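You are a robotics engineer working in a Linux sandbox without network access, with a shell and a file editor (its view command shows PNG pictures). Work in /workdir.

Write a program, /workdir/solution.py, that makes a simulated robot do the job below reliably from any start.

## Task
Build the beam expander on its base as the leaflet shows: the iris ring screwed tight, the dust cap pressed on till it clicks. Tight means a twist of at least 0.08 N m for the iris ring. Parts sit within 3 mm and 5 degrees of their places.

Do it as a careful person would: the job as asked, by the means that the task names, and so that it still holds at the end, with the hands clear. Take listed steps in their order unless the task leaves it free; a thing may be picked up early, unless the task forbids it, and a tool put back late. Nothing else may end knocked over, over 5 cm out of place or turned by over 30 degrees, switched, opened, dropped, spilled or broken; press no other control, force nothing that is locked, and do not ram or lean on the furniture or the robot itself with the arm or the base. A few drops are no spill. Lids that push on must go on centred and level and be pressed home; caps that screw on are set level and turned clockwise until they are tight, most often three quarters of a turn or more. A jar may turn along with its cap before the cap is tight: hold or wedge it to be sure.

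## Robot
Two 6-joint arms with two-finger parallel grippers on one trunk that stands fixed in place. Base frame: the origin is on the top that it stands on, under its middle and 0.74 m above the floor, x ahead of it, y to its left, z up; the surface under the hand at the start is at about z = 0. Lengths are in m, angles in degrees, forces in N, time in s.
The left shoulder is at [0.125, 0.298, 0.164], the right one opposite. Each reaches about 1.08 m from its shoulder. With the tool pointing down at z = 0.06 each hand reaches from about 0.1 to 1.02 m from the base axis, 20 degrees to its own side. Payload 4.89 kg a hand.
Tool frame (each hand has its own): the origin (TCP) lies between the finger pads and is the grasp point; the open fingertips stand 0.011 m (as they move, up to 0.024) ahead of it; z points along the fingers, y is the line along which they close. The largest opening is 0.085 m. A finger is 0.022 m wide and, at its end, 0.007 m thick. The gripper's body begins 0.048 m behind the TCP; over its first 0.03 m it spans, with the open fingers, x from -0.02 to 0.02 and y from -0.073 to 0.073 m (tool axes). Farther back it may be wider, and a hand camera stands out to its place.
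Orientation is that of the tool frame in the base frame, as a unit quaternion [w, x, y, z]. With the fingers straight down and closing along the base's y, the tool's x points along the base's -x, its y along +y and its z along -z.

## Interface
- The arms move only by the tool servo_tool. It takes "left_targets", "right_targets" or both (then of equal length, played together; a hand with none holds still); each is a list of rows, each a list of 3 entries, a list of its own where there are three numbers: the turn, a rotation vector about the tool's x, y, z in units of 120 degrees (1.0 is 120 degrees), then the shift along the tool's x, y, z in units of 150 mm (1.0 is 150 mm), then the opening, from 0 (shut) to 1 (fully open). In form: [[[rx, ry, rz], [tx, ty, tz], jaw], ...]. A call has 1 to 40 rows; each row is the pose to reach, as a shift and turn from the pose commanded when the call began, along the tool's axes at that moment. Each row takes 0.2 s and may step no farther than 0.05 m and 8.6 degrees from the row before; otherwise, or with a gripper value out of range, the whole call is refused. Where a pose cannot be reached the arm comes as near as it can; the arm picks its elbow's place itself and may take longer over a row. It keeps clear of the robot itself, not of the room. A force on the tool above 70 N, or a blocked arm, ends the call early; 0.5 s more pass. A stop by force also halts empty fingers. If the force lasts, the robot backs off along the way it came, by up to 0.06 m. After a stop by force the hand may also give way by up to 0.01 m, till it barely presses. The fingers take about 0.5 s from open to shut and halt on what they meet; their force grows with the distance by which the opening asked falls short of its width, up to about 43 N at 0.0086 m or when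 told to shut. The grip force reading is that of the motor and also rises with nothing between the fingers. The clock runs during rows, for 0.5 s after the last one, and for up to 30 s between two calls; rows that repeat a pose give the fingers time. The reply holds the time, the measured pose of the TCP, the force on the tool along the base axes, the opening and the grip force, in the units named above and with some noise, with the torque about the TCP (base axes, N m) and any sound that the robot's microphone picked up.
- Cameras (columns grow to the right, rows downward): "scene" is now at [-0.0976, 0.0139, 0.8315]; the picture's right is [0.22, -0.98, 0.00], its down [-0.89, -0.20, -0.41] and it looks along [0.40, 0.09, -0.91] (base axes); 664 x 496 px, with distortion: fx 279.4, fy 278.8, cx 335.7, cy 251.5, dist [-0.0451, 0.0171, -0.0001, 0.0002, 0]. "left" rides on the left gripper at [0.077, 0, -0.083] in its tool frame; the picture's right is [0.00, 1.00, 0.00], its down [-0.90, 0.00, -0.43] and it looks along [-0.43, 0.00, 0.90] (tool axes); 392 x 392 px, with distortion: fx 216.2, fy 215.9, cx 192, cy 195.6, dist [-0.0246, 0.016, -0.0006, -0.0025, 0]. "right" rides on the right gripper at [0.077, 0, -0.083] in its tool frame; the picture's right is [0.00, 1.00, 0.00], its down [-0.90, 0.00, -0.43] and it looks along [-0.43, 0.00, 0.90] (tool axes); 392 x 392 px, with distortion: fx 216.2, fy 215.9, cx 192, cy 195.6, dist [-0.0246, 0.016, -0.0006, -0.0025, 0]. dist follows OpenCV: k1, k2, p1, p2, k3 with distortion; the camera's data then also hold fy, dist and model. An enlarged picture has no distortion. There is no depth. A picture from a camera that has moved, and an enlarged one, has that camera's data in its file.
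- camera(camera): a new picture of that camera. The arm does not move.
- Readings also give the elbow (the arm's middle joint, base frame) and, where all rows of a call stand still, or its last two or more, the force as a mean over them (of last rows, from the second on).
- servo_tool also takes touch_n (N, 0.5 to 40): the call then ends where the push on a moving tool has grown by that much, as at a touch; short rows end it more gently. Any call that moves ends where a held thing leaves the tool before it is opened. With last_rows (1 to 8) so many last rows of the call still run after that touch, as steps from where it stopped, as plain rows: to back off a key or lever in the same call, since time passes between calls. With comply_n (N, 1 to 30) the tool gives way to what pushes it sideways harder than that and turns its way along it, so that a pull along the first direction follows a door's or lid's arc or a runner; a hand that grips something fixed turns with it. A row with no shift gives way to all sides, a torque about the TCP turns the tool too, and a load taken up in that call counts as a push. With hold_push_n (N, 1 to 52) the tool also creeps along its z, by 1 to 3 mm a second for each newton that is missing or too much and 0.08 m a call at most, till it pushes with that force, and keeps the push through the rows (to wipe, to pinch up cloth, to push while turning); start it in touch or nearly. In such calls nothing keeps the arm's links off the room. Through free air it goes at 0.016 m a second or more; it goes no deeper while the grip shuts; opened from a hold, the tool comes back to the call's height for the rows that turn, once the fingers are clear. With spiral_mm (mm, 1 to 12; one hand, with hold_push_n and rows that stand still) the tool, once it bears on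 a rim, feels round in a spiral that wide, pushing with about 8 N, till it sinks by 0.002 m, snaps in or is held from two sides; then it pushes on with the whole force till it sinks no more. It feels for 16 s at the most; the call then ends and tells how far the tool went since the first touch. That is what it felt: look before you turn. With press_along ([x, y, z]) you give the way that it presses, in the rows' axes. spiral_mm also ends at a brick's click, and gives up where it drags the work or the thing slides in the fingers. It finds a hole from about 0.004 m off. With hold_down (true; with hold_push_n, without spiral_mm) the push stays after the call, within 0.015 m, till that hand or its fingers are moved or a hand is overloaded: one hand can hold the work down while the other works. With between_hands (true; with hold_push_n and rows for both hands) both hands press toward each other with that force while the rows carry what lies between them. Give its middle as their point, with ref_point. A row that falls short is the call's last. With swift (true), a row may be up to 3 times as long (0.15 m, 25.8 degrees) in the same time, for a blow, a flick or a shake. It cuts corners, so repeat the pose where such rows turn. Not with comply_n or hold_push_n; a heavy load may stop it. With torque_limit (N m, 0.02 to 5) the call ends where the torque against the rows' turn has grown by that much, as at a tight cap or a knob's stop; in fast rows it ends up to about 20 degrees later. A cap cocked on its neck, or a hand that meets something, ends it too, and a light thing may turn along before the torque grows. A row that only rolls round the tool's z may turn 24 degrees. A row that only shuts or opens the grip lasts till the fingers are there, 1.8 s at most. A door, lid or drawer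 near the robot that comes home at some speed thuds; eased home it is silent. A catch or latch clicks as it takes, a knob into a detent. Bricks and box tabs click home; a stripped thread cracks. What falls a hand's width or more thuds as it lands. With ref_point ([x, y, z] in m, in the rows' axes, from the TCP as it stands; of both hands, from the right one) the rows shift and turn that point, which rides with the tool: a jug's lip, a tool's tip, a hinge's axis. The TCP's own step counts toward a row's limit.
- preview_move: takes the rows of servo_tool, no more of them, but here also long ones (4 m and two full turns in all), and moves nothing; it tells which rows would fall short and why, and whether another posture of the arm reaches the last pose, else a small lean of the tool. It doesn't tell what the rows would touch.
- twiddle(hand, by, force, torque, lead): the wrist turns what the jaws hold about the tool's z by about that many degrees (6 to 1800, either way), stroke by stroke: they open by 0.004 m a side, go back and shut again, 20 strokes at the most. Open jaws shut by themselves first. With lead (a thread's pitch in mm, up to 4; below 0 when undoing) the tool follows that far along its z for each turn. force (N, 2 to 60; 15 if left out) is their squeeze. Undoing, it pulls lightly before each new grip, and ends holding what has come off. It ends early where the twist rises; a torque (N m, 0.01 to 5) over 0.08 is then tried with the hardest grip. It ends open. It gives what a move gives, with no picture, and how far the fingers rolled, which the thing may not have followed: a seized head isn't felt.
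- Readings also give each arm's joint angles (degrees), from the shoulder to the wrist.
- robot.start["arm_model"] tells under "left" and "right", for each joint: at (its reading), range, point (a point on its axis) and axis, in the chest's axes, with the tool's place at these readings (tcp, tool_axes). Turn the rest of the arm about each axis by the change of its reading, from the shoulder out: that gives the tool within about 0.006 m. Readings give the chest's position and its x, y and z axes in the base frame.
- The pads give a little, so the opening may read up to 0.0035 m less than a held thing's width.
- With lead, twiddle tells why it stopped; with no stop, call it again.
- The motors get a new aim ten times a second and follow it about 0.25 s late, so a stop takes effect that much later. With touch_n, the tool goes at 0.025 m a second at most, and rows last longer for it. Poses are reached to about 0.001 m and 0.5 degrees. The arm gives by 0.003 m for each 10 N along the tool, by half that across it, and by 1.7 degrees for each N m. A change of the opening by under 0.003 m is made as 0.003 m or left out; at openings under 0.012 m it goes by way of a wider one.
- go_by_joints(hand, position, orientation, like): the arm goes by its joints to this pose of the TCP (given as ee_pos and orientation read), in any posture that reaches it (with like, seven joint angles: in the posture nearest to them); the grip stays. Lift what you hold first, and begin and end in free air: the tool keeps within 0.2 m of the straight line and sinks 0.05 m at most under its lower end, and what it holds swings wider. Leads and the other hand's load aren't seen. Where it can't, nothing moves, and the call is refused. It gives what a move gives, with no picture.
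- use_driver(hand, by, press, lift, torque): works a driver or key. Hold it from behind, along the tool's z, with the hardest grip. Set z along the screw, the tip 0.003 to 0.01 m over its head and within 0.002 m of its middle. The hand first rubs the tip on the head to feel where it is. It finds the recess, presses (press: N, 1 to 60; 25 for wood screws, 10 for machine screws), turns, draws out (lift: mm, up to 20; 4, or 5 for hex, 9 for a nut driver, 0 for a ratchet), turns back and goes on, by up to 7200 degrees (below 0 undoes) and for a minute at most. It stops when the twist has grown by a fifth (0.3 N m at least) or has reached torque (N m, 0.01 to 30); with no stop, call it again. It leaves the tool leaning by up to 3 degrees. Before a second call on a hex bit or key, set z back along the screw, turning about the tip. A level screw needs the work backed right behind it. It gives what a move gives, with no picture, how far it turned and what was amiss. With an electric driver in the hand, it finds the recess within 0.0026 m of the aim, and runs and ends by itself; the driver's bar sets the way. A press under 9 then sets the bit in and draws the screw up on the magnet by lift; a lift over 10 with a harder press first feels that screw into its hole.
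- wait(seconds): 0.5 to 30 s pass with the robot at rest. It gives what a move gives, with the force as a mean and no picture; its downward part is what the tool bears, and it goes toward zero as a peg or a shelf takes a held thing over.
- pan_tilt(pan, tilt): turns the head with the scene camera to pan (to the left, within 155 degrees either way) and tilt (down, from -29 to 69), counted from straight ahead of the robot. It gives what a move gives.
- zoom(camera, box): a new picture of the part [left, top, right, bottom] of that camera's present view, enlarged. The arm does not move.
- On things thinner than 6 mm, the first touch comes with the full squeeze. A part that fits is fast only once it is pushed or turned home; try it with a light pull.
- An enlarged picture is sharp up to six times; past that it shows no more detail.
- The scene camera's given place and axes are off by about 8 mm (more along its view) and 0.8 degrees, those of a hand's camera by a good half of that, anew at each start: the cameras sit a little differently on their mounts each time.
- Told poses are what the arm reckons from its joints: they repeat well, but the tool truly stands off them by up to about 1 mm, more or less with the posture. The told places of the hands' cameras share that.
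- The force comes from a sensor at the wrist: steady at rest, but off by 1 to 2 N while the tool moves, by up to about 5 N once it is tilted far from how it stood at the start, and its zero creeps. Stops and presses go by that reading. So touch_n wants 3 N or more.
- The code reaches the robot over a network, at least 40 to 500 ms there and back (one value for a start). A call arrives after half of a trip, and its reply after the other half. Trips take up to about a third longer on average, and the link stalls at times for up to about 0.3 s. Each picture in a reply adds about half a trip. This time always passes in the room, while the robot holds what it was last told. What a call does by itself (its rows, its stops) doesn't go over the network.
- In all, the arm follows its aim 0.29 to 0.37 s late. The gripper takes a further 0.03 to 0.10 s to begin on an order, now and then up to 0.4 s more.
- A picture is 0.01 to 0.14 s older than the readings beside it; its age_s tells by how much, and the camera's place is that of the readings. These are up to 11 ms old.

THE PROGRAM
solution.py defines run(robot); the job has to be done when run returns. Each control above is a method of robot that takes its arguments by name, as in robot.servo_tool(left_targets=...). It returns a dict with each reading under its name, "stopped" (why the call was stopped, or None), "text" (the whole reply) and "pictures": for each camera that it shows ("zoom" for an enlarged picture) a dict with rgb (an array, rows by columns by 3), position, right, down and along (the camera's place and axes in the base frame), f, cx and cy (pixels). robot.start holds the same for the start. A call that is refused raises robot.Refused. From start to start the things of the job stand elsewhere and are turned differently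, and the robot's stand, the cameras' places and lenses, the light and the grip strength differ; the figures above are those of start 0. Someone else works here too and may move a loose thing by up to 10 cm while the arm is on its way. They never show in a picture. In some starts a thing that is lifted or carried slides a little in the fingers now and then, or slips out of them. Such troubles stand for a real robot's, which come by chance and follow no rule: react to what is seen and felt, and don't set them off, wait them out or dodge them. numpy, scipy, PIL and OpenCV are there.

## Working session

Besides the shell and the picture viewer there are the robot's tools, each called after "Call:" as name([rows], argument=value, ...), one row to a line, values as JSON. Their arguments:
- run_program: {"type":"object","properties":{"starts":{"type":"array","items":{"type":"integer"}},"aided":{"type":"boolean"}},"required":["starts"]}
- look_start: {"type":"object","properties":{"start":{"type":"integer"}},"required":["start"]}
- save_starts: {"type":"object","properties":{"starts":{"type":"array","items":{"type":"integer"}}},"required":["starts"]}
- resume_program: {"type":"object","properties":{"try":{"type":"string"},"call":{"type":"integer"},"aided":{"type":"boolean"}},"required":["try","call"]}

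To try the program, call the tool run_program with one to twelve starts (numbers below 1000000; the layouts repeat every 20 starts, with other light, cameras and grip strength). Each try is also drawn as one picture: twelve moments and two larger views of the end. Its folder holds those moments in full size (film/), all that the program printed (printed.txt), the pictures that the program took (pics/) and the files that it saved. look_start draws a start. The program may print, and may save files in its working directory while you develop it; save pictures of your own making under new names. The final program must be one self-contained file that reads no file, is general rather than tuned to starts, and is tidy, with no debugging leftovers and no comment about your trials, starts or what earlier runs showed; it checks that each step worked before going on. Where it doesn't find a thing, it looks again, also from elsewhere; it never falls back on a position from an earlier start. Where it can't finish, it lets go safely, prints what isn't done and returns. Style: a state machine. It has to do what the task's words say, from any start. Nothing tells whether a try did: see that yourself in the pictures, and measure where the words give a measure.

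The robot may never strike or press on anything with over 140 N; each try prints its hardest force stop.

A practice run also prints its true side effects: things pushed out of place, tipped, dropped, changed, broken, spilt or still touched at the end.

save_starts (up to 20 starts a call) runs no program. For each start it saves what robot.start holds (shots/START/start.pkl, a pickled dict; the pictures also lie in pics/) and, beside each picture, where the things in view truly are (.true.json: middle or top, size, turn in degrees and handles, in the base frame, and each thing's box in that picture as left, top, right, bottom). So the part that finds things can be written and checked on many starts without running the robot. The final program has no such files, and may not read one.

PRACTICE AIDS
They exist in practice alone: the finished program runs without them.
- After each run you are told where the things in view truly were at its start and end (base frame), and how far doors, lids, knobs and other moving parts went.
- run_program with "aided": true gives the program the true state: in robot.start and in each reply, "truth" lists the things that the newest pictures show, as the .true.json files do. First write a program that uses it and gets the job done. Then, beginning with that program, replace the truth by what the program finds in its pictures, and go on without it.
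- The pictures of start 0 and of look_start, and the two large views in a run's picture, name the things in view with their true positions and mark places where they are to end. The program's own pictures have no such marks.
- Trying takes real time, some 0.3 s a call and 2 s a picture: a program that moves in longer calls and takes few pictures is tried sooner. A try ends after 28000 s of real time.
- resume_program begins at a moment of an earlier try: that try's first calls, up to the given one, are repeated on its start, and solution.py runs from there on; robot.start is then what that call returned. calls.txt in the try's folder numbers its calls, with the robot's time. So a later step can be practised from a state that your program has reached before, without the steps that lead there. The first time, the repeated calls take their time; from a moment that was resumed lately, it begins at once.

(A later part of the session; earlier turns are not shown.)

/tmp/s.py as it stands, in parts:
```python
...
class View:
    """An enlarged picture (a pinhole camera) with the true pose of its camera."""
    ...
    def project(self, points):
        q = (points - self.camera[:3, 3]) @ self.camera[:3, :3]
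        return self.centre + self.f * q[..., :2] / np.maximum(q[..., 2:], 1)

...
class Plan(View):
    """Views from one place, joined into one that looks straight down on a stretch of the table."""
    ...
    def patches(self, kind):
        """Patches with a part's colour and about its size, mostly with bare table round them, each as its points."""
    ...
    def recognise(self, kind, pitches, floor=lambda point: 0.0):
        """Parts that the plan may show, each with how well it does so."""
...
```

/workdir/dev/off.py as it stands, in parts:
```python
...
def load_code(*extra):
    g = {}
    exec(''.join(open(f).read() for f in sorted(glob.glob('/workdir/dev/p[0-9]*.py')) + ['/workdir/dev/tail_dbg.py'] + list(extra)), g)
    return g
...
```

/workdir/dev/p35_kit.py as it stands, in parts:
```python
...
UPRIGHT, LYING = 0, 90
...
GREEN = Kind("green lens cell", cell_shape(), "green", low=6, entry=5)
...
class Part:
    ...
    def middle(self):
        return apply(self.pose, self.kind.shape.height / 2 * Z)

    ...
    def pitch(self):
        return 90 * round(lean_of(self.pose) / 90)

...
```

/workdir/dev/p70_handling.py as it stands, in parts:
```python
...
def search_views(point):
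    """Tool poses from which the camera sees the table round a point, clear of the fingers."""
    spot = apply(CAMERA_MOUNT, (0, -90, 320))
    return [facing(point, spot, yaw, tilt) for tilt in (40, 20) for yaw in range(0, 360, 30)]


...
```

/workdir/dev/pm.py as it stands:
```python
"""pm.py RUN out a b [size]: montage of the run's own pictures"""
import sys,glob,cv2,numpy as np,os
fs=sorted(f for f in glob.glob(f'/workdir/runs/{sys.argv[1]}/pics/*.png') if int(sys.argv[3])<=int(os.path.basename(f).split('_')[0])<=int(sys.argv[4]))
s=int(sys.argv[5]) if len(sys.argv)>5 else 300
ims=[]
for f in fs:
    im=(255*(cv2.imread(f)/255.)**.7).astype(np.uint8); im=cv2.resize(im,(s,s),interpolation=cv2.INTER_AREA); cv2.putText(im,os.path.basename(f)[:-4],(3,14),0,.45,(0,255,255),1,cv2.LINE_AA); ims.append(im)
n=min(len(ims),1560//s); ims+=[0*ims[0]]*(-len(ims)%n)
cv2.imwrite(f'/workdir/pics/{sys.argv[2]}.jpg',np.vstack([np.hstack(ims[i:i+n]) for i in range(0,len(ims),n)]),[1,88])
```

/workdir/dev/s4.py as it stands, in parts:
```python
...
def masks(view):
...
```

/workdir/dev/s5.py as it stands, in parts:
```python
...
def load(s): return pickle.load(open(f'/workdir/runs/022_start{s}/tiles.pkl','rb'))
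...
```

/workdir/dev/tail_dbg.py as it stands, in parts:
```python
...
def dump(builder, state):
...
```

```bash
cd /workdir/dev; for s in 81 82 83 84; do echo == $s; grep -n -B3 -A12 "TROUBLE" ../runs/054_start$s/trace.txt | cut -c1-220 | head -60; done
```

```text
== 81
7-[68 t160]     feel False to goal [ 0.15 -0.   -0.29] F [-0.2 -0.8  0.9]
8-[72 t165] CARRY 0 green lens cell right
9-[73 t167]     servo_tool | stopped in row 7 (right hand): the held thing left the tool; the commanded pose is now the measured one
10:[73 t167]   TROUBLE Dropped('the green lens cell slipped out of the fingers') at [160.1 -19.9 113.5]
11-[73 t167] RECOVER 0 green lens cell right
12-[75 t172] SURVEY 0 green lens cell right
13-[91 t185]     loose [('cage', 339, 190, 66, 0), ('cage', 345, 223, 66, 0), ('cage', 350, 257, 66, 0), ('cage', 356, 290, 66, 0), ('iris', 439, -122, 11, 0), ('blue', 331, -2, 6, 0), ('green', 137, -70, 7, 0), ('red', 
14-[91 t185] PLAN 0 green lens cell right
15-[91 t185]     move left [137.07 -70.04   7.  ] pitch 0 yaw -90 tilt 0 0 seat cpu 1.1
16-[91 t185] PICK 0 green lens cell right
17-[97 t219]     feel False to goal [ 1.07  0.4  -0.25] F [0.  0.2 0.6]
18-[101 t224] CARRY 0 green lens cell left
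19-[103 t227]     load moved [-0.03 -0.04 -0.17] [ 0.03 -0.11 -0.  ] mid in tool [-0.16 -0.05 22.82]
20-[104 t227]     tower moved [ 0.84 -0.14 -0.49] -0.05
21-[106 t231]     feel False to goal [0.22 0.49 0.08] F [ 0.5 -0.5 -0.2]
22-[106 t231] INSERT 0 green lens cell left
--
134-[284 t592]     feel False to goal [ 0.35 -0.23 -0.36] F [-0.3 -0.1  0.4]
135-[288 t597] CARRY 9 blue cage plate left
136-[289 t599]     servo_tool | stopped in row 10 (left hand): the held thing left the tool; the commanded pose is now the measured one
137:[289 t599]   TROUBLE Dropped('the blue cage plate slipped out of the fingers') at [303.    5.9  69.4]
138-[289 t599] RECOVER 9 blue cage plate left
139-[291 t605] SURVEY 9 blue cage plate left
140-[307 t617]     loose [('iris', 439, -122, 11, 0), ('blue', 307, 5, 6, 0), ('dust', 190, -132, 7, 0), ('short', 384, 102, 7, 0), ('purple', 312, -167, 7, 0), ('silver', 170, 235, 10, 0)] base [183.05  40.99   0.06] mi
141-[307 t617] PLAN 9 blue cage plate left
142-[307 t617]     move right [307.21   5.38   6.35] pitch 0 yaw 33 tilt 0 0 seat cpu 0.2
143-[307 t617] PICK 9 blue cage plate left
144-[313 t649]     feel False to goal [-0.16  0.1  -0.1 ] F [-0.2 -0.4  0.1]
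145-[317 t654] CARRY 9 blue cage plate right
146-[319 t658]     load moved [0.05 0.03 0.29] [-0.24 -0.23  0.01] mid in tool [-0.08  0.05 18.66]
147-[320 t658]     tower moved [-1.12 -0.17  0.36] 0.03
148-[322 t663]     feel False to goal [0.36 0.02 0.17] F [ 0.3 -0.4 -0.2]
149-[322 t663] INSERT 9 blue cage plate right
== 82
6-[63 t142] PICK 0 green lens cell right
7-[67 t151]     feel False to goal [-0.31  0.   -0.43] F [-0.2  0.1  0.3]
8-[69 t152] SEARCH 0 green lens cell right
9:[111 t272]   TROUBLE Trouble('the green lens cell is nowhere to be seen') at [  43.5 -649.5  174.8]
10-[111 t272] RECOVER 0 green lens cell right
11-[113 t276] SURVEY 0 green lens cell right
12-[129 t287]     loose [('cage', 428, 126, 66, 0), ('cage', 414, 157, 66, 0), ('cage', 399, 188, 66, 0), ('cage', 385, 219, 66, 0), ('iris', 263, -278, 11, 0), ('blue', 288, -404, 6, 0), ('red', 227, -73, 6, 0), ('green
13-[129 t287] PLAN 0 green lens cell right
14-[129 t287]     move left [288.69  26.93   7.  ] pitch 0 yaw -45 tilt 0 0 seat cpu 1.1
15-[129 t287] PICK 0 green lens cell right
16-[135 t320]     feel False to goal [ 0.06  0.38 -0.29] F [-0.2 -0.1  0.3]
17-[139 t324] CARRY 0 green lens cell left
18-[141 t328]     load moved [ 0.11  0.05 -0.09] [-0.05  0.02  0.  ] mid in tool [-0.02  0.06 22.78]
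19-[142 t328]     tower moved [ 0.05 -0.21  0.39] 0.06
20-[144 t332]     feel False to goal [-0.03 -0.49 -0.5 ] F [ 0.6  0.5 -0.4]
21-[144 t332] INSERT 0 green lens cell left
== 83
128-[266 t541]     feel False to goal [0.1  0.28 0.54] F [-1.3 -0.5 -1.6]
129-[270 t546] CARRY 9 blue cage plate left
130-[271 t550]     servo_tool | heard: thud / stopped in row 18 (left hand): the held thing left the tool; the commanded pose is now the measured one
131:[271 t550]   TROUBLE Dropped('the blue cage plate slipped out of the fingers') at [ 223.8 -115.   187. ]
132-[271 t550] RECOVER 9 blue cage plate left
133-[273 t554] SURVEY 9 blue cage plate left
134-[292 t568]     loose [('blue', 224, -121, 6, 0), ('iris', 347, -163, 11, 0), ('dust', 291, -167, 6, 0), ('short', 138, -121, 8, 0), ('purple', 188, -244, 7, 0), ('silver', 393, 0, 10, 0)] base [277.39  -5.19  -0.04] 
135-[292 t568] PLAN 9 blue cage plate left
136-[292 t568]     move left [ 223.67 -121.04    6.35] pitch 0 yaw -74 tilt 0 0 seat cpu 0.2
137-[292 t568] PICK 9 blue cage plate left
138-[298 t601]     feel False to goal [-0.16 -0.31  0.98] F [-1.5 -0.1 -1.2]
139-[302 t606] CARRY 9 blue cage plate left
140-[304 t612]     load moved [ 0.34 -0.03 -2.82] [-0.05  0.02 -0.02] mid in tool [ 0.06 -0.01 22.29]
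141-[305 t612]     tower moved [ 0.21 -0.46 -0.35] -0.07
142-[307 t616]     feel False to goal [ 0.35 -0.66 -0.54] F [-0.8  0.  -1.9]
143-[307 t616] INSERT 9 blue cage plate left
== 84
5-[66 t155]     move right [ 177.35 -354.68    7.  ] pitch 0 yaw 0 tilt 35 35 RELAY cpu 0.7
6-[66 t155] PICK 0 green lens cell right
7-[67 t163]     servo_tool | right hand out of reach, approached as far as the arm can: row 28 (row 28: the arm would meet the robot's body; short by 0.005 m and 2.0 degrees)
8:[67 t163]   TROUBLE OutOfReach('the right arm fell short of its goal') at [ 191.9 -350.6  185.3]
9-[67 t163] RECOVER 0 green lens cell right
10-[69 t168] SURVEY 0 green lens cell right
11-[88 t181]     loose [('cage', 265, 117, 66, 0), ('cage', 270, 151, 66, 0), ('cage', 274, 184, 66, 0), ('cage', 279, 218, 66, 0), ('blue', 288, -179, 6, 0), ('iris', 110, -80, 11, 0), ('red', 166, 62, 6, 0), ('green', 
12-[88 t181] PLAN 0 green lens cell right
13-[88 t181]     move right [ 177.37 -354.67    7.  ] pitch 0 yaw 30 tilt 35 35 RELAY cpu 0.6
14-[88 t181] PICK 0 green lens cell right
15-[94 t218]     feel False to goal [0.35 0.26 0.1 ] F [ 1.2 -1.2 -0.2]
16-[98 t223] PUT_DOWN 0 green lens cell right
17-[100 t227]     load moved [-0.02  0.03  0.17] [ 0.13  0.25 -0.  ] mid in tool [-3.97  0.02 22.93]
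18-[102 t233]     feel True to goal [0.36 0.14 4.9 ] F [-1.1  1.5 -1.2]
19-[104 t237] PLAN 0 green lens cell right
20-[104 t237]     move right [ 390. -300.    7.] pitch 0 yaw -5 tilt 0 0 seat cpu 1.3
--
178-[352 t760]     feel False to goal [ 0.69 -0.06  0.34] F [ 0.5 -0.1  0.7]
179-[356 t765] CARRY 12 silver end plate left
180-[357 t770]     servo_tool | stopped in row 22 (left hand): the held thing left the tool; the commanded pose is now the measured one
181:[357 t770]   TROUBLE Dropped('the silver end plate slipped out of the fingers') at [356.3  82.6  70.3]
182-[357 t770] RECOVER 12 silver end plate left
183-[359 t776] SURVEY 12 silver end plate left
184-[378 t789]     loose [('iris', 110, -80, 11, 0), ('dust', 81, -138, 6, 0), ('silver', 356, 90, 10, 0)] base [294.45 -25.31  -0.05] missing [] strays []
185-[378 t789] PLAN 12 silver end plate left
186-[378 t789]     move right [355.55  90.28   9.85] pitch 0 yaw 13 tilt 0 0 seat cpu 0.3
187-[378 t789] PICK 12 silver end plate left
188-[384 t823]     feel False to goal [-0.75  0.39  0.37] F [-0.4 -0.4 -0.1]
189-[388 t828] CARRY 12 silver end plate right
190-[390 t832]     load moved [-0.03  0.01  0.18] [ 0.34 -0.02  0.15] mid in tool [-0.71 -0.05 15.37]
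191-[391 t832]     tower moved [-0.14  0.03  0.17] -0.02
192-[393 t837]     feel False to goal [ 0.36 -0.46  0.26] F [-0.6  0.2 -0.8]
193-[393 t837] INSERT 12 silver end plate right
```

```bash
cd /workdir/dev; cat p50_bench.py; cat p36_survey.py
```

```text
# ---------------------------------------------------------------- the bench

MAST = [(0, 0, 52, 65), *[(x, 0, 36, 112) for x in (48, 0, -48, -96)],
        *[(-0.23 * (z - 140), 0, 24, z) for z in range(160, 900, 40)]]
HEAD_AREA = np.array([-40, -640]), np.array([790, 640])
SEARCH_RANGE = 135
LIKELY_PART = 0.35
LOW_STOP = 125.0                  # how far from the tower a load is taken up to its height


class Bench:
    """What stands on the table.  Obstacles are posts: (x, y, radius, top)."""

    def __init__(self, robot):
        self.robot = robot
        self.hands = [Hand(robot, "right"), Hand(robot, "left")]
        self.base = self.stand = None
        self.built = []                # posed in the base's own frame
        self.loose, self.leaflet, self.surroundings = [], [], []
        self.head_error = np.zeros(3)
        self.spoilt = []               # tool poses that have led to trouble
        self.doubted = []              # parts that a close look did not bear out
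        self.strays = []               # of the last plan: (kind, patch) for what may be a missing part

    def tower(self, *more):
        """The base with what has been built on it, in the base's own frame."""
        return Assembly([(BASE.shape, np.eye(4))] + [(part.kind.shape, part.pose) for part in (*self.built, *more)])

    def missing(self):
        """How many parts of each kind are neither built in nor known to lie somewhere."""
        return Counter(kind for kind, _ in STEPS) - Counter(part.kind for part in self.built + self.loose)

    def floor(self, point):
        """The height of what a part over this point lies on."""
        if np.linalg.norm(point[:2] - self.base[:2, 3]) < DISC_RADIUS:
            return DISC_HEIGHT
        on_stand = self.stand and np.all(abs(apply(inverse(self.stand.pose), point)[:2]) < (68, 18))
        return 26.0 if on_stand else 0.0

    # Finding things

    def head_plan(self):
        """The table as the head camera sees it, joined from enlarged pictures."""
        self.robot.pan_tilt(pan=0, tilt=62)
        lens = self.robot.camera(camera="scene")["pictures"]["scene"]
        whole = View(lens, camera_pose(lens))
        corners = whole.project(np.array([[a[0], b[1], 0] for a in HEAD_AREA for b in HEAD_AREA]))
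        first, size = np.maximum(corners.min(0), 0), whole.size / 5
        last = np.minimum(corners.max(0), whole.size) - size
        columns, rows = (np.linspace(a, b, 1 + int(np.ceil((b - a) / (n - 6)))) for a, b, n in zip(first, last, size))
        boxes = [[int(k) for k in (u, v, u + size[0], v + size[1])] for u in columns for v in rows]
        tiles = [self.robot.zoom(camera="scene", box=box)["pictures"]["zoom"] for box in boxes]
        return Plan([View(tile, shifted(camera_pose(tile), self.head_error)) for tile in tiles], *HEAD_AREA)

    def hand_plan(self, hand, point):
        """The table round a point, as a hand's camera sees it from above."""
        view = hand.look(point, 1.2 * SEARCH_RANGE)
        plan = Plan([view], point[:2] - SEARCH_RANGE, point[:2] + SEARCH_RANGE)
        plan.exclude(self.leaflet)
        return plan

    def survey(self):
        """Find the leaflet, the base, the rod stand and the loose parts with the head camera."""
        for hand in self.hands:
            hand.park()
        plan = self.head_plan()
        self.leaflet, self.surroundings = plan.leaflet(), plan.surroundings()
        plan.exclude(self.leaflet)
        self._find_base(plan)
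        hidden, self.loose = [part for part in self.loose if not plan.shows(part.middle())], []
        self.gather(plan)
        self.loose += [part for part in hidden if self.missing()[part.kind] and self._vacant(part)]

    def _find_base(self, plan):
        yaws = np.arange(-42, 45, 6) + (0 if self.base is None else yaw_of(self.base))
        fits = [locate(plan, self.tower(), [upright(T[:3, 3], yaw) for yaw in yaws], 8, (4, 4, 0, 0, 0, 5))
                for T in plan.spot(BASE, UPRIGHT, 2)]
        fit = max(fits, key=lambda fit: fit.score, default=Fit(None))
        if self.base is None:
            if fit.score < GOOD_FIT:
                raise Trouble("the base is not in view")
            green = cv2.blur(plan.masks["green"].astype(np.float32), (13, 13))
            self.base = max((fit.pose @ upright((0, 0, 0), turn) for turn in (0, 90, 180, 270)),
                            key=lambda T: plan.sample(green, plan.project(apply(T, [FIBRE_TIP]))))
        elif fit.score > GOOD_FIT and apart(fit.pose, self.base) > 8:
            self.base = fit.pose

    def _find_rods(self, plan):
        """Find the rod stand and the rods that stand in it."""
        worth, stand = max(plan.recognise(STAND, [UPRIGHT]), key=lambda entry: entry[0], default=(0, None))
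        if worth > LIKELY_PART:
            if self.stand and apart(stand.pose, self.stand.pose) > 12:
                self.loose = [part for part in self.loose if not (part.is_standing_rod() and part.heights()[0] > 2)]
            self.stand = stand
        for at in STAND_HOLES * bool(self.stand):
            rod = Part(ROD, self.stand.pose @ upright((*at, 4)))
            screens = [(STAND.shape, self.stand.pose), (self.tower(), self.base)]
            if self.missing()[ROD] and plan.holds(plan.project(apply(rod.pose, ROD.shape.height * Z))):
                if refine([plan], ROD.shape, rod.pose, (2, 2, 0, 2, 2, 0), screens, pivot=10).score > GOOD_FIT:
                    self._accept([rod])

    def gather(self, plan):
        """Take the missing parts that a plan shows in among the loose ones."""
        plan.exclude([(*self.base[:2, 3], 29, self.tower().height)])
        if self.missing()[ROD]:
            self._find_rods(plan)
        plan.exclude([post for part in self._standing_about() for post in part.posts()])
        found = [entry for kind in self.missing()
                 for entry in plan.recognise(kind, [LYING] if kind is ROD else [UPRIGHT, LYING], self.floor)]
        self._accept(part for worth, part in sorted(found, key=lambda entry: -entry[0]) if worth > LIKELY_PART)
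        if self.missing()[ROD]:
            self._accept(plan.rods_on_end())
        plan.exclude([post for post in self.posts() if post[3] < 300 and post[3] != DISC_HEIGHT])
        pale = [kind for kind in self.missing() if kind.colour == "pale"]
        self.strays = [(kind, patch) for kind in self.missing() if kind not in pale for patch in plan.patches(kind)]
        plan.exclude([(*self.base[:2, 3], DISC_RADIUS, DISC_HEIGHT)])
        self.strays += [(kind, patch) for kind in pale for patch in plan.patches(kind)]

    def _accept(self, parts):
        for part in parts:
            if self.missing()[part.kind] and self._vacant(part) and self.lies_flat(part):
                self.loose.append(part)

    def _vacant(self, part):
        return all(np.linalg.norm(part.middle() - other.middle()) > 20 for other in self.loose)

    def lies_flat(self, part):
        """Whether nothing suggests that a part leans on something."""
        if part.kind is ROD and part.pitch() == LYING:
            spine, posts = part.spine(), self.posts(part)
            posts = posts[posts[:, 3] < 100]
            if (np.linalg.norm(spine[:, None, :2] - posts[:, :2], axis=2) < posts[:, 2] + 8).any():
                return False
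        return not any(other.pitch() % 180 == part.pitch() % 180 and np.linalg.norm(other.middle() - part.middle()) < 12
                       for other in self.doubted)

    def _standing_about(self):
        return self.loose + [self.stand] * bool(self.stand)

    def correct_head(self, error):
        """Move all that the head camera has seen by the error that a hand's camera has found."""
        self.head_error = self.head_error + error
        for posts in (self.leaflet, self.surroundings):
            posts[:] = [np.add(post, [*error[:2], 0, 0]) for post in posts]
        for part in self._standing_about():
            part.pose = shifted(part.pose, error)

    # Keeping clear

    def posts(self, but=None):
        """All obstacles but one part, or but the base with what is on it."""
        posts = [*MAST, *self.leaflet, *self.surroundings] + [(*hand.foot[:2], 85, 240) for hand in self.hands]
        posts += [post for part in self._standing_about() if part is not but for post in part.posts()]
        if but is not BASE:
            posts += [(*apply(self.base, x * X)[:2], radius, top) for x, radius, top in BASE_POSTS]
            posts += [post for part in self.built for post in Part(part.kind, self.base @ part.pose).posts()]
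        return np.array(posts, float)

    def room(self, hand, poses, opening, posts, load=None):
        """The least gap from the arm (with a load) at these poses to the posts, to the other arm and to itself."""
        arms = [hand.spheres(T, opening) for T in poses]
        spheres = np.vstack([*map(np.vstack, arms), *(Part(load.kind, T @ load.pose).spine() for T in poses if load)])
        aside = np.linalg.norm(spheres[:, None, :2] - posts[:, :2], axis=2) - posts[:, 2]
        above = spheres[:, 2:3] - posts[:, 3]
        gaps = np.where((aside > 0) & (above > 0), np.hypot(aside, above), np.maximum(aside, above)).min(1)
        other = next(other for other in self.hands if other is not hand)
        return min((gaps - spheres[:, 3]).min(),
                   gap_between(spheres, np.vstack(other.spheres(other.rest, FULL_OPENING))) - 15,
                   *(gap_between(own, upper_arm) - 26 for own, _, upper_arm in arms))

    def rated(self, hand, options, opening, but=None, load=None, enough=16.0):
        """The options (each a list of tool poses) that can be had, with a rating: the roomiest and handiest first."""
        rated, posts = [], self.posts(but)
        for poses in options:
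            if all(hand.reaches(T) for T in poses):
                room = self.room(hand, poses, opening, posts, load)
                strain = max(hand.strain(T) for T in poses)
                spoilt = sum(apart(T, poses[0]) < 30 and np.linalg.norm(rotvec(T[:3, :3].T @ poses[0][:3, :3])) < 20
                             for T in self.spoilt)
                if room > 1:
                    rated.append((min(room, enough) - strain - 8 * spoilt, poses))
        return sorted(rated, key=lambda entry: -entry[0])

    def best(self, hand, options, opening, but=None):
        return next(iter(self.rated(hand, options, opening, but)), (-np.inf, None))

    def best_hand(self, options, opening=FULL_OPENING):
        """The hand that does best at one of these tool poses, and the pose; or None twice."""
        rated = [(*self.best(hand, [[T] for T in options], opening), hand) for hand in self.hands]
        _, poses, hand = max(rated, key=lambda entry: entry[0] - 4 * entry[2].parked)
        return (hand, poses[0]) if poses else (None, None)

    def use(self, hand):
        """Only one arm is over the table at a time."""
        for other in self.hands:
            if other is not hand:
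                other.park()
        hand.unpark()

    def way(self, hand, start, goal, margin=14.0):
        """The legs that lead up, across and down to the goal by the lowest way that is clear."""
        load, posts, ways = hand.load, self.posts(), []

        def room(poses):
            return self.room(hand, poses, hand.asked_opening, posts, load)

        lowest = 185.0
        if load:
            lowest = 45 + max(T[2, 3] - Part(load.kind, T @ load.pose).heights()[0] for T in (start, goal))
        at_ends = min(margin, room([start, goal]) - 1)
        for height in np.arange(max(goal[2, 3], lowest), 490, 20):
            up, over = hand.raised(start, max(height, start[2, 3])), hand.raised(goal, height)
            up_and_down = room(hand.path(start, up, 25) + hand.path(over, goal, 25))
            for round_foot in (False, True):
                poses = hand.path(up, over, 25, 12, round_foot)
                across = room(poses) if all(hand.reaches(T) for T in poses[1:]) else -np.inf
                if min(across, up_and_down) >= min(at_ends, 2):
                    ways.append((min(across - margin, up_and_down - at_ends, 0), height, up, over, round_foot))
            if any(way[0] == 0 for way in ways):
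                break
        if not ways:
            return []
        _, _, up, over, round_foot = max(ways, key=lambda way: way[0] - way[1] / 100)
        return [(T, T is over and round_foot) for T, before in ((up, start), (over, up), (goal, over))
                if T is goal or not np.allclose(T, before, atol=1e-3)]

    def travel(self, hand, goal, margin=14.0):
        for stops in ([hand.aim, goal], [hand.aim, hand.ready, goal]):
            ways = [self.way(hand, *ends, margin) for ends in zip(stops, stops[1:])]
            if all(ways):
                return hand.follow(sum(ways, []), step=30 if hand.load else 42)
        raise OutOfReach(f"the {hand.side} arm has no clear way")

    def bring(self, hand, goal):
        """Carry the load to a pose by the tower, and keep it low till it is near: what slips should not fall far."""
        there = Part(hand.load.kind, goal @ hand.load.pose)
        out = ((hand.aim @ hand.load.pose)[:3, 3] - self.base[:3, 3]) * [1, 1, 0]
        drop, stops = there.heights()[0] - 45, []
        if drop > 30 and np.linalg.norm(out) > LOW_STOP + 15:
            steps = [self.base[:3, 3] + LOW_STOP * rot(Z, turn) @ unit(out) - there.middle() for turn in (0, 25, -25)]
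            stops = [shifted(goal, (x, y, -drop)) for x, y, _ in steps]
        for stop in filter(hand.reaches, stops):
            if self.room(hand, [stop], hand.asked_opening, self.posts(), hand.load) > 15:
                legs, last_legs = self.way(hand, hand.aim, stop), self.way(hand, stop, goal, 9)
                if legs and last_legs and max(T[2, 3] for T, _ in legs) < goal[2, 3] - 20:
                    return hand.follow(legs + last_legs, step=30)
        return self.travel(hand, goal, 9)


# ---------------------------------------------------------------- finding things on the table

PLAN_SCALE = 1.5
TABLE_COLOUR = np.array([0.40, 0.49, 0.51], np.float32)
HUES = {"red": (0, 18), "yellow": (45, 22), "green": (135, 30), "blue": (222, 20), "purple": (280, 30)}


def hsv(rgb):
    return cv2.split(cv2.cvtColor(rgb, cv2.COLOR_RGB2HSV))


def joined(views, lens, axes, size):
    """Views from one place, blended into the picture of a camera with this lens and these axes."""
    total = np.zeros((*size[::-1], 4), np.float32)
    for view in views:
        own = np.array([[view.f, 0, view.centre[0]], [0, view.f, view.centre[1]], [0, 0, 1]])
        weight = np.outer(*(np.bartlett(n) for n in view.size[::-1]))[..., None]
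        total += cv2.warpPerspective(np.dstack([view.rgb * weight, weight]).astype(np.float32),
                                     lens @ axes.T @ view.camera[:3, :3] @ np.linalg.inv(own), size)
    return cv2.convertScaleAbs(total[..., :3] / (total[..., 3:] + 1e-6))


class Plan(View):
    """Views from one place, joined into one that looks straight down on a stretch of the table."""

    def __init__(self, views, low, high):
        eye, axes = views[0].camera[:3, 3], np.array([-Y, -X, -Z]).T
        size = (PLAN_SCALE * np.subtract(high, low)[::-1]).astype(int)
        f, (cy, cx) = PLAN_SCALE * eye[2], PLAN_SCALE * (high - eye[:2])
        rgb = joined(views, np.array([[f, 0, cx], [0, f, cy], [0, 0, 1]]), axes, size)
        super().__init__(dict(rgb=rgb, f=f, cx=cx, cy=cy), frame(eye, axes))
        rgb = cv2.GaussianBlur(rgb / np.float32(255), (0, 0), 0.8)
        bare = self._bare(rgb)
        rgb *= self._evening_out(rgb, bare)
        self.masks = self._sort_colours(rgb)
        patches = cv2.findContours(ndimage.binary_opening(bare, iterations=3).astype(np.uint8),
                                   cv2.RETR_EXTERNAL, cv2.CHAIN_APPROX_SIMPLE)[0]
        self.table = max(patches, key=cv2.contourArea, default=np.zeros((1, 1, 2)))[:, 0]
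        self.free = ndimage.binary_erosion(self._filled(self.table), iterations=int(10 * PLAN_SCALE))

    @staticmethod
    def _bare(rgb):
        hue, strength, value = hsv(rgb)
        return (abs(hue - 190) < 35) & (abs(strength - 0.22) < 0.14) & (value > 0.2)

    def _evening_out(self, rgb, bare):
        """The gains that give the bare table the same colour everywhere, whatever the light."""
        light = np.dstack([cv2.resize(channel * bare, self.size // 24, interpolation=cv2.INTER_AREA)
                           for channel in (*cv2.split(rgb), np.float32(1))])
        light = cv2.GaussianBlur(light, (0, 0), 1.5) + 1e-3 * light.mean((0, 1)) + 1e-9
        return cv2.resize(TABLE_COLOUR * light[..., 3:] / light[..., :3], self.size)

    @staticmethod
    def _sort_colours(rgb):
        hue, strength, value = hsv(rgb)
        masks = {name: (strength > 0.42) & (value > 0.13) & (abs(wrap(hue - middle)) < half)
                 for name, (middle, half) in HUES.items()}
        vivid = ndimage.binary_dilation(np.any(list(masks.values()), 0), iterations=2)
        masks["black"] = ~vivid & (value < 0.29)
        masks["pale"] = ~vivid & (value >= 0.29) & (rgb[..., 0] > 0.93 * rgb[..., 2])
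        masks["plain"] = masks["black"] | masks["pale"]
        masks["any"] = vivid | masks["plain"]
        return {name: ndimage.binary_fill_holes(mask) for name, mask in masks.items()}

    def _filled(self, pixels):
        """The convex hull of some pixels, as a mask."""
        mask = np.zeros(self.size[::-1], np.uint8)
        if len(pixels):
            cv2.fillConvexPoly(mask, cv2.convexHull(np.round(np.clip(pixels, -1e4, 1e4)).astype(np.int32)), 1)
        return mask > 0

    def exclude(self, posts):
        """Look for no parts in what these posts cover."""
        ring = np.array([rot(Z, a) @ X for a in range(0, 360, 30)])
        for x, y, radius, top in posts:
            self.free &= ~self._filled(self.project(np.vstack([[x, y, z] + (radius + 3) * ring for z in (0, top)])))

    def shows(self, point):
        """Whether a point is in view over the free table."""
        pixel = self.project(point)
        return bool(self.holds(pixel) and self.free[int(pixel[1]), int(pixel[0])])

    def surroundings(self):
        """Posts for the wall along the table's far edge, and for the shelf over the bench to its left."""
        edge = self.at_height(self.table, 0)
        far = edge[:, 0].max() - 10
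        left = edge[edge[:, 0] > far - 300, 1].max()
        shelf = [(far - x, left + y, 60, 400) for x in (30, 90, 150) for y in range(30, 400, 60)]
        under_it = [(far - 220, left + y, 60, 280) for y in range(150, 400, 60)]
        return [(far + 1e5, 0, 1e5, 1e4), *shelf, *under_it]

    def leaflet(self):
        """Posts for the leaflet, which stands behind the work and leans back."""
        side, radius = int(150 * PLAN_SCALE), 16
        wide = cv2.morphologyEx(self.masks["any"].astype(np.uint8), cv2.MORPH_OPEN, np.ones((side // 2, side)),
                                borderType=cv2.BORDER_CONSTANT, borderValue=0)
        wide[int(self.project(380 * X)[1]):] = 0
        wide = cv2.dilate(wide, np.ones((1, int(40 * PLAN_SCALE))))
        depth = wide.sum(0) / PLAN_SCALE
        posts = []
        for column in range(0, self.size[0], int(24 * PLAN_SCALE)):
            if depth[column] > 2 * radius:
                x, y, _ = self.at_height((column, np.flatnonzero(wide[:, column])[-1]), 0)
                posts += [(x + back, y, radius, min(2 * (back + radius), 270)) for back in range(radius, 170, 22)]
        return posts

    def spot(self, kind, pitch, count):
        """The likeliest few poses of a part, by its outline in its colour's mask."""
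        shrink = 3
        mask, free = (cv2.resize(image.astype(np.float32), None, fx=1 / shrink, fy=1 / shrink,
                                 interpolation=cv2.INTER_AREA) for image in (self.masks[kind.colour], self.free))
        reach = int(max(kind.shape.width, kind.shape.height) * 0.7 * PLAN_SCALE / shrink) + 8
        period = 180 if pitch == LYING or kind is STAND else 90 if kind.square and kind is not BASE else 1
        yaws, matches = np.arange(0, period, 3 if kind is ROD else 10), []
        for yaw in yaws:
            outline = reach - apply(kind.resting((0, 0), yaw, pitch), kind.shape.hull)[:, 1::-1] * PLAN_SCALE / shrink
            inner = cv2.fillConvexPoly(np.zeros((2 * reach + 1,) * 2, np.uint8),
                                       cv2.convexHull(np.round(outline).astype(np.int32)), 1)
            away = cv2.distanceTransform(1 - inner, cv2.DIST_L2, 3)
            outer = (away > 2) & (away < 6)
            matches.append(cv2.filter2D(mask, -1, inner / inner.sum() - outer / outer.sum()))
        match, best = np.max(matches, 0) * free, np.argmax(matches, 0)
        found = []
        while len(found) < count and match.max() > 0.4:
            row, column = np.unravel_index(match.argmax(), match.shape)
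            T = kind.resting((0, 0), yaws[best[row, column]], pitch)
            at = self.at_height(shrink * np.array([column, row]) + (shrink - 1) / 2, Part(kind, T).middle()[2])
            found.append(shifted(T, at * [1, 1, 0]))
            cv2.circle(match, (int(column), int(row)), reach // 2, 0, -1)
        return found

    def patches(self, kind):
        """Patches with a part's colour and about its size, mostly with bare table round them, each as its points."""
        mask = cv2.morphologyEx((self.masks[kind.colour] & self.free).astype(np.uint8), cv2.MORPH_OPEN, np.ones((4, 4)))
        _, labels, stats, _ = cv2.connectedComponentsWithStats(mask)
        size, found = PLAN_SCALE * max(kind.shape.width, kind.shape.height), []
        share = stats[:, cv2.CC_STAT_AREA] / (size * PLAN_SCALE * kind.shape.width)
        length = np.hypot(stats[:, cv2.CC_STAT_WIDTH], stats[:, cv2.CC_STAT_HEIGHT]) / size
        for label in np.flatnonzero((share > 0.2) & (share < 1.8) & (length > 0.35)):
            away = cv2.distanceTransform((labels != label).astype(np.uint8), cv2.DIST_L2, 3)
            if self.masks["any"][(away > 4) & (away < 8)].mean() < (0.3 if kind is ROD else 0.5):
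                found.append(self.at_height(np.argwhere(labels == label)[:, ::-1], 8 if kind is ROD else 14))
        return found

    def rods_on_end(self):
        """Rods that stand on the table, the clearest first.  Their shafts mirror it, but their heads are pale."""
        _, labels, stats, _ = cv2.connectedComponentsWithStats(self.masks[ROD.colour].astype(np.uint8))
        fits, area = [], stats[:, cv2.CC_STAT_AREA] / PLAN_SCALE ** 2
        for label in np.flatnonzero((area > 12) & (area < 1200)):
            points = self.at_height(np.argwhere(labels == label)[:, ::-1], ROD.shape.height)
            away = np.linalg.norm((points - self.camera[:3, 3])[:, :2], axis=1)
            foot = points[away > away.max() - ROD.shape.width].mean(0) * [1, 1, 0]
            if self.shows(foot):
                fits.append(locate(self, ROD.shape, [upright(foot)], 3, (2, 2, 0, 0, 0, 0)))
        return [Part(ROD, fit.pose) for fit in sorted(fits, key=lambda fit: -fit.score) if fit.score > CLEAR_FIT]

    def overlap(self, part):
        """How well the part's silhouette agrees with its colour's mask, from 0 to 1."""
        inner = self._filled(self.project(apply(part.pose, part.kind.shape.hull)))
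        near = cv2.dilate(inner.astype(np.uint8), np.ones((21, 21))) > 0
        mask = self.masks[part.kind.colour]
        return (mask & inner).sum() / max((mask & near | inner).sum(), 1)

    def _along_mask(self, rod):
        """A lying rod's pose from its mask: its highlight would mislead the edges."""
        near = cv2.dilate(self._filled(self.project(apply(rod, ROD.shape.hull))).astype(np.uint8), np.ones((15, 15)))
        points = self.at_height(np.argwhere(self.masks[ROD.colour] & (near > 0))[:, ::-1], rod[2, 3])
        if len(points) < 10:
            return Fit(rod)
        middle = points.mean(0)
        along = np.linalg.svd(points - middle, full_matrices=False)[2][0]
        return Fit(ROD.resting(middle, heading(along), LYING, rod[2, 3] - ROD.radius), 1.0)

    def _fitted(self, kind, T):
        part = Part(kind, T)
        if kind is ROD:
            return self._along_mask(T)
        turns = range(0, 90, 6) if kind is BASE else (-5, 0, 5) if kind.square or part.pitch() == LYING else (0,)
        poses = [T, kind.reversed(T)] if kind in ONE_WAY else [T]
        fits = [locate(self, kind.shape, [turned(pose, rot(Z, turn), part.middle()) for turn in turns], 8,
                       (4, 4, 0, 0, 0, 5), pivot=kind.shape.height / 2) for pose in poses]
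        return max(fits, key=lambda fit: fit.score + 0.1 * fit.pose[2, 2])

    def recognise(self, kind, pitches, floor=lambda point: 0.0):
        """Parts that the plan may show, each with how well it does so."""
        found = []
        for pitch in pitches:
            for T in self.spot(kind, pitch, 6):
                middle = Part(kind, T).middle()
                T = shifted(T, (middle - self.camera[:3, 3]) * floor(middle) / (middle[2] - self.camera[2, 3]))
                fit = self._fitted(kind, T)
                part = Part(kind, fit.pose)
                found.append((fit.score * self.overlap(part) ** 2, part))
        return sorted(found, key=lambda entry: -entry[0])
```

```bash
cd /workdir/dev; head -14 ../runs/054_start82/trace.txt | cut -c1-700; sed -n 62,112p ../runs/054_start82/calls.txt | tr '\n' ';'; ls ../runs/054_start82/pics | sed -n 60,150p | grep -v json | tr '\n' ' '
```

```text
[0 t0] SURVEY 0 green lens cell right
[17 t20]     loose [('cage', 440, 120, 67, 0), ('cage', 425, 151, 67, 0), ('cage', 411, 182, 67, 0), ('cage', 397, 213, 67, 0), ('blue', 300, -410, 6, 0), ('iris', 275, -284, 11, 0), ('red', 238, -79, 6, 0), ('short', 267, -181, 8, 0), ('dust', 303, -51, 7, 0), ('green', 371, 3, 7, 0), ('gold', 299, 97, 7, 0), ('short', 156, -20, 8, 0), ('long', 379, -294, 15, 0), ('silver', 275, 205, 10, 0), ('purple', 216, 10, 7, 0)] base [ 427.53 -151.19    0.  ] missing [] strays []
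[17 t20] CALIBRATE 0 green lens cell right
[63 t142] PLAN 0 green lens cell right
[63 t142]     move right [359.6    8.68   7.  ] pitch 0 yaw 45 tilt 0 0 seat cpu 1.3
[63 t142] PICK 0 green lens cell right
[67 t151]     feel False to goal [-0.31  0.   -0.43] F [-0.2  0.1  0.3]
[69 t152] SEARCH 0 green lens cell right
[111 t272]   TROUBLE Trouble('the green lens cell is nowhere to be seen') at [  43.5 -649.5  174.8]
[111 t272] RECOVER 0 green lens cell right
[113 t276] SURVEY 0 green lens cell right
[129 t287]     loose [('cage', 428, 126, 66, 0), ('cage', 414, 157, 66, 0), ('cage', 399, 188, 66, 0), ('cage', 385, 219, 66, 0), ('iris', 263, -278, 11, 0), ('blue', 288, -404, 6, 0), ('red', 227, -73, 6, 0), ('green', 289, 27, 7, 0), ('dust', 291, -45, 7, 0), ('short', 256, -175, 8, 0), ('gold', 287, 103, 7, 0), ('short', 145, -14, 8, 0), ('long', 367, -288, 15, 0), ('silver', 264, 211, 10, 0), ('purple', 204, 16, 7, 0)] base [ 415.74 -145.25   -0.26] missing [] strays []
[129 t287] PLAN 0 green lens cell right
[129 t287]     move left [288.69  26.93   7.  ] pitch 0 yaw -45 tilt 0 0 seat cpu 1.1
62 141.6 s servo_tool;63 141.7 s zoom;64 148.1 s servo_tool;65 148.2 s zoom;66 149.6 s servo_tool;67 151.1 s servo_tool;68 151.2 s zoom;69 152.4 s servo_tool;70 156.4 s servo_tool;71 156.5 s zoom;72 159.2 s servo_tool;73 159.3 s zoom;74 161.8 s servo_tool;75 161.9 s zoom;76 167.4 s servo_tool;77 167.5 s zoom;78 171.8 s servo_tool;79 171.9 s zoom;80 175.8 s servo_tool;81 175.9 s zoom;82 178.5 s servo_tool;83 178.6 s zoom;84 183.9 s servo_tool;85 184.0 s zoom;86 188.3 s servo_tool;87 188.4 s zoom;88 194.6 s servo_tool;89 196.5 s servo_tool;90 196.5 s zoom;91 203.6 s servo_tool;92 207.1 s servo_tool;93 207.2 s zoom;94 212.9 s servo_tool;95 213.0 s zoom;96 218.0 s servo_tool;97 218.1 s zoom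;98 223.6 s servo_tool;99 223.7 s zoom;100 230.5 s servo_tool;101 230.6 s zoom;102 237.4 s servo_tool;103 237.5 s zoom;104 245.2 s servo_tool;105 245.2 s zoom;106 252.0 s servo_tool;107 252.1 s zoom;108 261.8 s servo_tool;109 270.4 s servo_tool;110 272.1 s servo_tool;111 272.2 s zoom;112 273.9 s servo_tool;062_zoom.png 065_zoom.png 067_zoom.png 070_zoom.png 072_zoom.png 075_zoom.png 077_zoom.png 080_zoom.png 083_zoom.png 087_zoom.png 089_zoom.png 091_zoom.png 094_zoom.png 096_zoom.png 098_zoom.png 101_zoom.png 103_zoom.png 106_zoom.png 109_zoom.png 113_zoom.png 115_zoom.png 118_zoom.png 120_zoom.png 123_zoom.png 125_zoom.png 128_zoom.png 130_zoom.png 135_zoom.png 142_scene.png 143_zoom.png 144_zoom.png 145_zoom.png 146_zoom.png 147_zoom.png 148_zoom.png 149_zoom.png 150_zoom.png 151_zoom.png 152_zoom.png 153_zoom.png 154_zoom.png 159_zoom.png 162_zoom.png 168_zoom.png 169_zoom.png 176_zoom.png 
```

```bash
cd /workdir/dev; python3 pm.py 054_start82 out 83 120
```

```text
(no output)
```

View /workdir/pics/out.jpg

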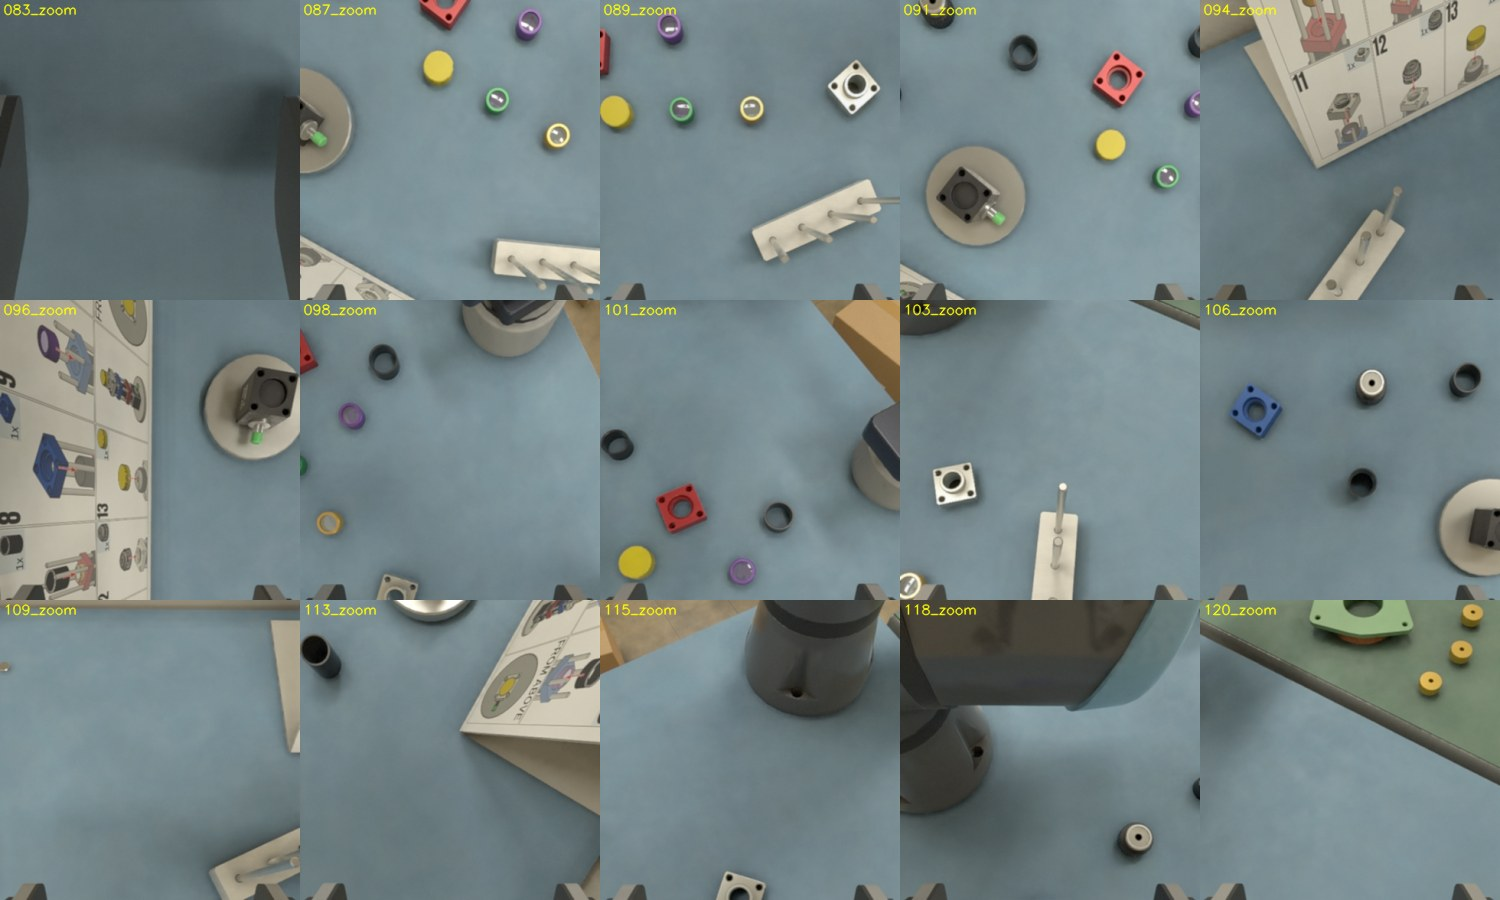

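```bash
cd /workdir/dev; cat p35_kit.py | sed -n 1,90p; cat > q12.py <<'EOF'
import pickle, sys, glob
src = "".join(open(f).read() for f in sorted(glob.glob("/workdir/dev/p[0-9]*.py")))
exec(src)
L = pickle.load(open("/workdir/runs/054_start82/log.pkl", "rb"))
ims = []
for l in L:
    if l["state"] == "search" and l["call"] in (71, 73, 75, 84):
        v = View(dict(rgb=l["rgb"], f=l["f"], cx=l["centre"][0], cy=l["centre"][1]), l["camera"], l["tool"])
        p = np.array([300., 20, 0])
        plan = Plan([v], p[:2] - 135, p[:2] + 135)
        found = plan.recognise(GREEN, [UPRIGHT, LYING])
        print(l["call"], [(round(w, 2), q.middle().round(), q.pitch()) for w, q in found], [pp.mean(0).round() for pp in plan.patches(GREEN)])
        u = plan.project(np.array([289, 27, 7.])).astype(int)
        crop = lambda a: cv2.resize(a[u[1]-40:u[1]+40, u[0]-40:u[0]+40], None, fx=4, fy=4, interpolation=cv2.INTER_NEAREST)
        ims.append(np.vstack([crop(plan.rgb), crop(np.dstack([255 * plan.masks["green"].astype(np.uint8)] * 3))]))
cv2.imwrite("/workdir/pics/out.png", np.hstack(ims)[..., ::-1])
EOF
python3 q12.py
```

```text
# ---------------------------------------------------------------- the kit

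UPRIGHT, LYING = 0, 90


@dataclass(frozen=True, eq=False)
class Kind:
    """A sort of part and the way it is put on."""
    name: str
    shape: Shape
    colour: str
    low: float = 2.0         # how far above its underside the fingertips stay
    entry: float = 0.0       # how far above its seat it first meets what guides it
    tilts: tuple = (0,)      # the tool's tilts with which it can be seated
    square: bool = False
    proud: float = 0.0       # how far above its seat it rests before it is fastened

    @property
    def radius(self):
        return self.shape.width * (0.68 if self.square else 0.5)

    def reversed(self, pose):
        """The pose of such a part in the same place, end for end."""
        return pose @ frame(self.shape.height * Z, rot(Y, 180))

    def resting(self, at, yaw=0.0, pitch=UPRIGHT, floor=0.0):
        """The pose of such a part with its middle over a point."""
        middle = floor + (self.shape.width if pitch == LYING else self.shape.height) / 2
        return upright((*at[:2], middle), yaw) @ frame(R=rot(Y, pitch)) @ frame(-self.shape.height / 2 * Z)


BASE = Kind("base", base_shape(), "any", square=True)
STAND = Kind("rod stand", stand_shape(), "pale", square=True)
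GREEN = Kind("green lens cell", cell_shape(), "green", low=6, entry=5)
GOLD = Kind("gold waveplate cell", cell_shape(), "yellow", low=9.5, entry=5)
PURPLE = Kind("purple lens cell", cell_shape(), "purple", low=6.5, entry=5)
SHORT_TUBE = Kind("short lens tube", tube_shape(15), "black", low=5, entry=10)
LONG_TUBE = Kind("long lens tube", tube_shape(30), "black", low=22, entry=10)
ROD = Kind("cage rod", rod_shape(), "pale", low=97, entry=28, tilts=(0, 15, 30, 55))
RED = Kind("red cage plate", plate_shape(False), "red", entry=82, tilts=(43,), square=True)
BLUE = Kind("blue cage plate", plate_shape(False), "blue", low=2.5, entry=40, square=True)
SILVER = Kind("silver end plate", plate_shape(True), "pale", low=2.5, entry=12, square=True)
IRIS = Kind("iris ring", iris_shape(), "plain", low=4, entry=7, proud=3.1)
CAP = Kind("dust cap", cap_shape(), "yellow", low=3, entry=7, proud=1.5)
ONE_WAY = (RED, BLUE, SILVER, IRIS, CAP)        # of the others, either end may be up

# The leaflet's steps: what goes on, and where its underside sits on the base.
STEPS = [(GREEN, (0, 0, 49)), (SHORT_TUBE, (0, 0, 54)), *[(ROD, (*at, 26)) for at in ROD_HOLES],
         (RED, (0, 0, 69)), (GOLD, (0, 0, 76.7)), (LONG_TUBE, (0, 0, 81.7)), (BLUE, (0, 0, 111.7)),
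         (PURPLE, (0, 0, 119.4)), (SHORT_TUBE, (0, 0, 124.4)), (SILVER, (0, 0, 139.4)),
         (IRIS, (0, 0, 152.1)), (CAP, (0, 0, 166.1))]


@dataclass(eq=False)
class Part:
    kind: Kind
    pose: np.ndarray

    def middle(self):
        return apply(self.pose, self.kind.shape.height / 2 * Z)

    def heights(self):
        """How low and how high it reaches."""
        z = apply(self.pose, self.kind.shape.hull)[:, 2]
        return z.min(), z.max()

    def pitch(self):
        return 90 * round(lean_of(self.pose) / 90)

    def is_standing_rod(self):
        return self.kind is ROD and self.pitch() != LYING

    def spine(self):
        """The part as spheres along its axis."""
        height, radius = self.kind.shape.height, self.kind.radius
        count = int(np.ceil(height / max(radius, 10)))
        return np.c_[apply(self.pose, np.outer((np.arange(count) + 0.5) / count * height, Z)), np.full(count, radius)]

    def posts(self):
        """The part as upright cylinders: (x, y, radius, top)."""
        if self.kind is STAND:
            return [(*apply(self.pose, x * X)[:2], 22, 27) for x in np.linspace(-54, 54, 7)]
        if self.pitch() != LYING:
            return [(*self.middle()[:2], self.kind.radius, self.heights()[1])]
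        return [(x, y, r + 2, z + r) for x, y, z, r in self.spine()]
71 [] []
73 [] []
75 [] [array([297.,  17.,  14.])]
```

View /workdir/pics/out.png

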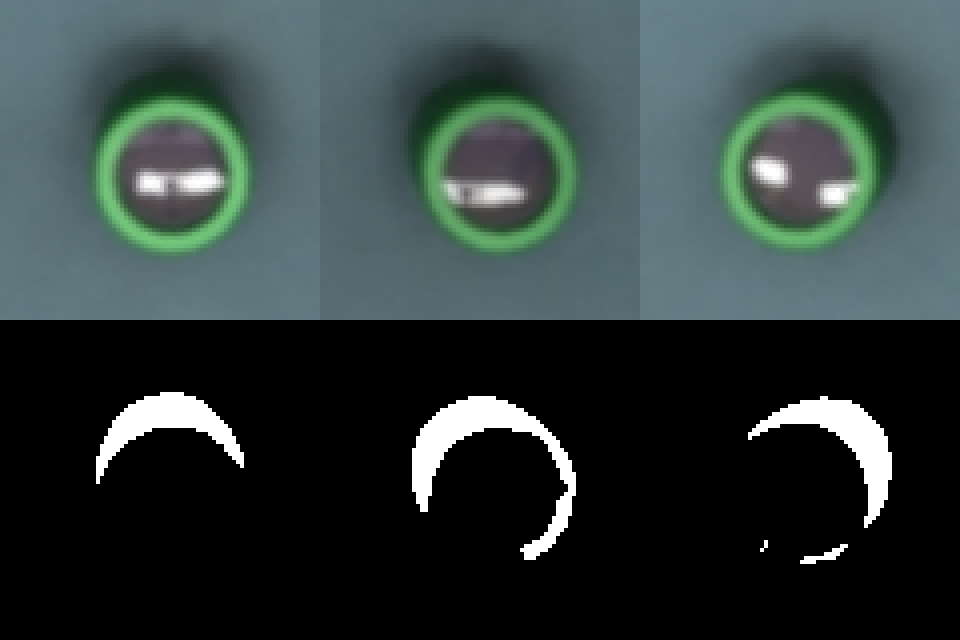

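```bash
cd /workdir/dev; cat > q13.py <<'EOF'
import pickle, sys, glob
src = "".join(open(f).read() for f in sorted(glob.glob("/workdir/dev/p[0-9]*.py")))
exec(src)
out = []
for f in sorted(glob.glob("/workdir/runs/*/log.pkl")):
    try: L = pickle.load(open(f, "rb"))
    except Exception as e: continue
    for l in L:
        if l.get("state") in ("search", "rescue") and "camera" in l and l["camera"][2, 3] > 200:
            out.append(dict(run=f.split("/")[-2], call=l["call"], rgb=l["rgb"], f=l["f"], centre=l["centre"], camera=l["camera"], tool=l["tool"]))
print(len(out), Counter(o["run"] for o in out))
pickle.dump(out, open("/workdir/search_views.pkl", "wb"))
EOF
time python3 q13.py
```

```text
948 Counter({'040_start51': 263, '046_start68': 262, '039_start48': 143, '036_start46': 128, '032_start22': 40, '040_start52': 22, '054_start82': 19, '036_start40': 16, '036_start41': 12, '040_start50': 9, '039_start49': 6, '036_start42': 5, '043_start48': 4, '049_start72': 4, '046_start65': 3, '035_start25': 2, '039_start50': 2, '032_start21': 1, '033_start26': 1, '033_start27': 1, '038_start41': 1, '040_start48': 1, '048_start66': 1, '049_start69': 1, '049_start70': 1})
real	0m12.629s
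user	0m1.414s
sys	0m3.483s
```

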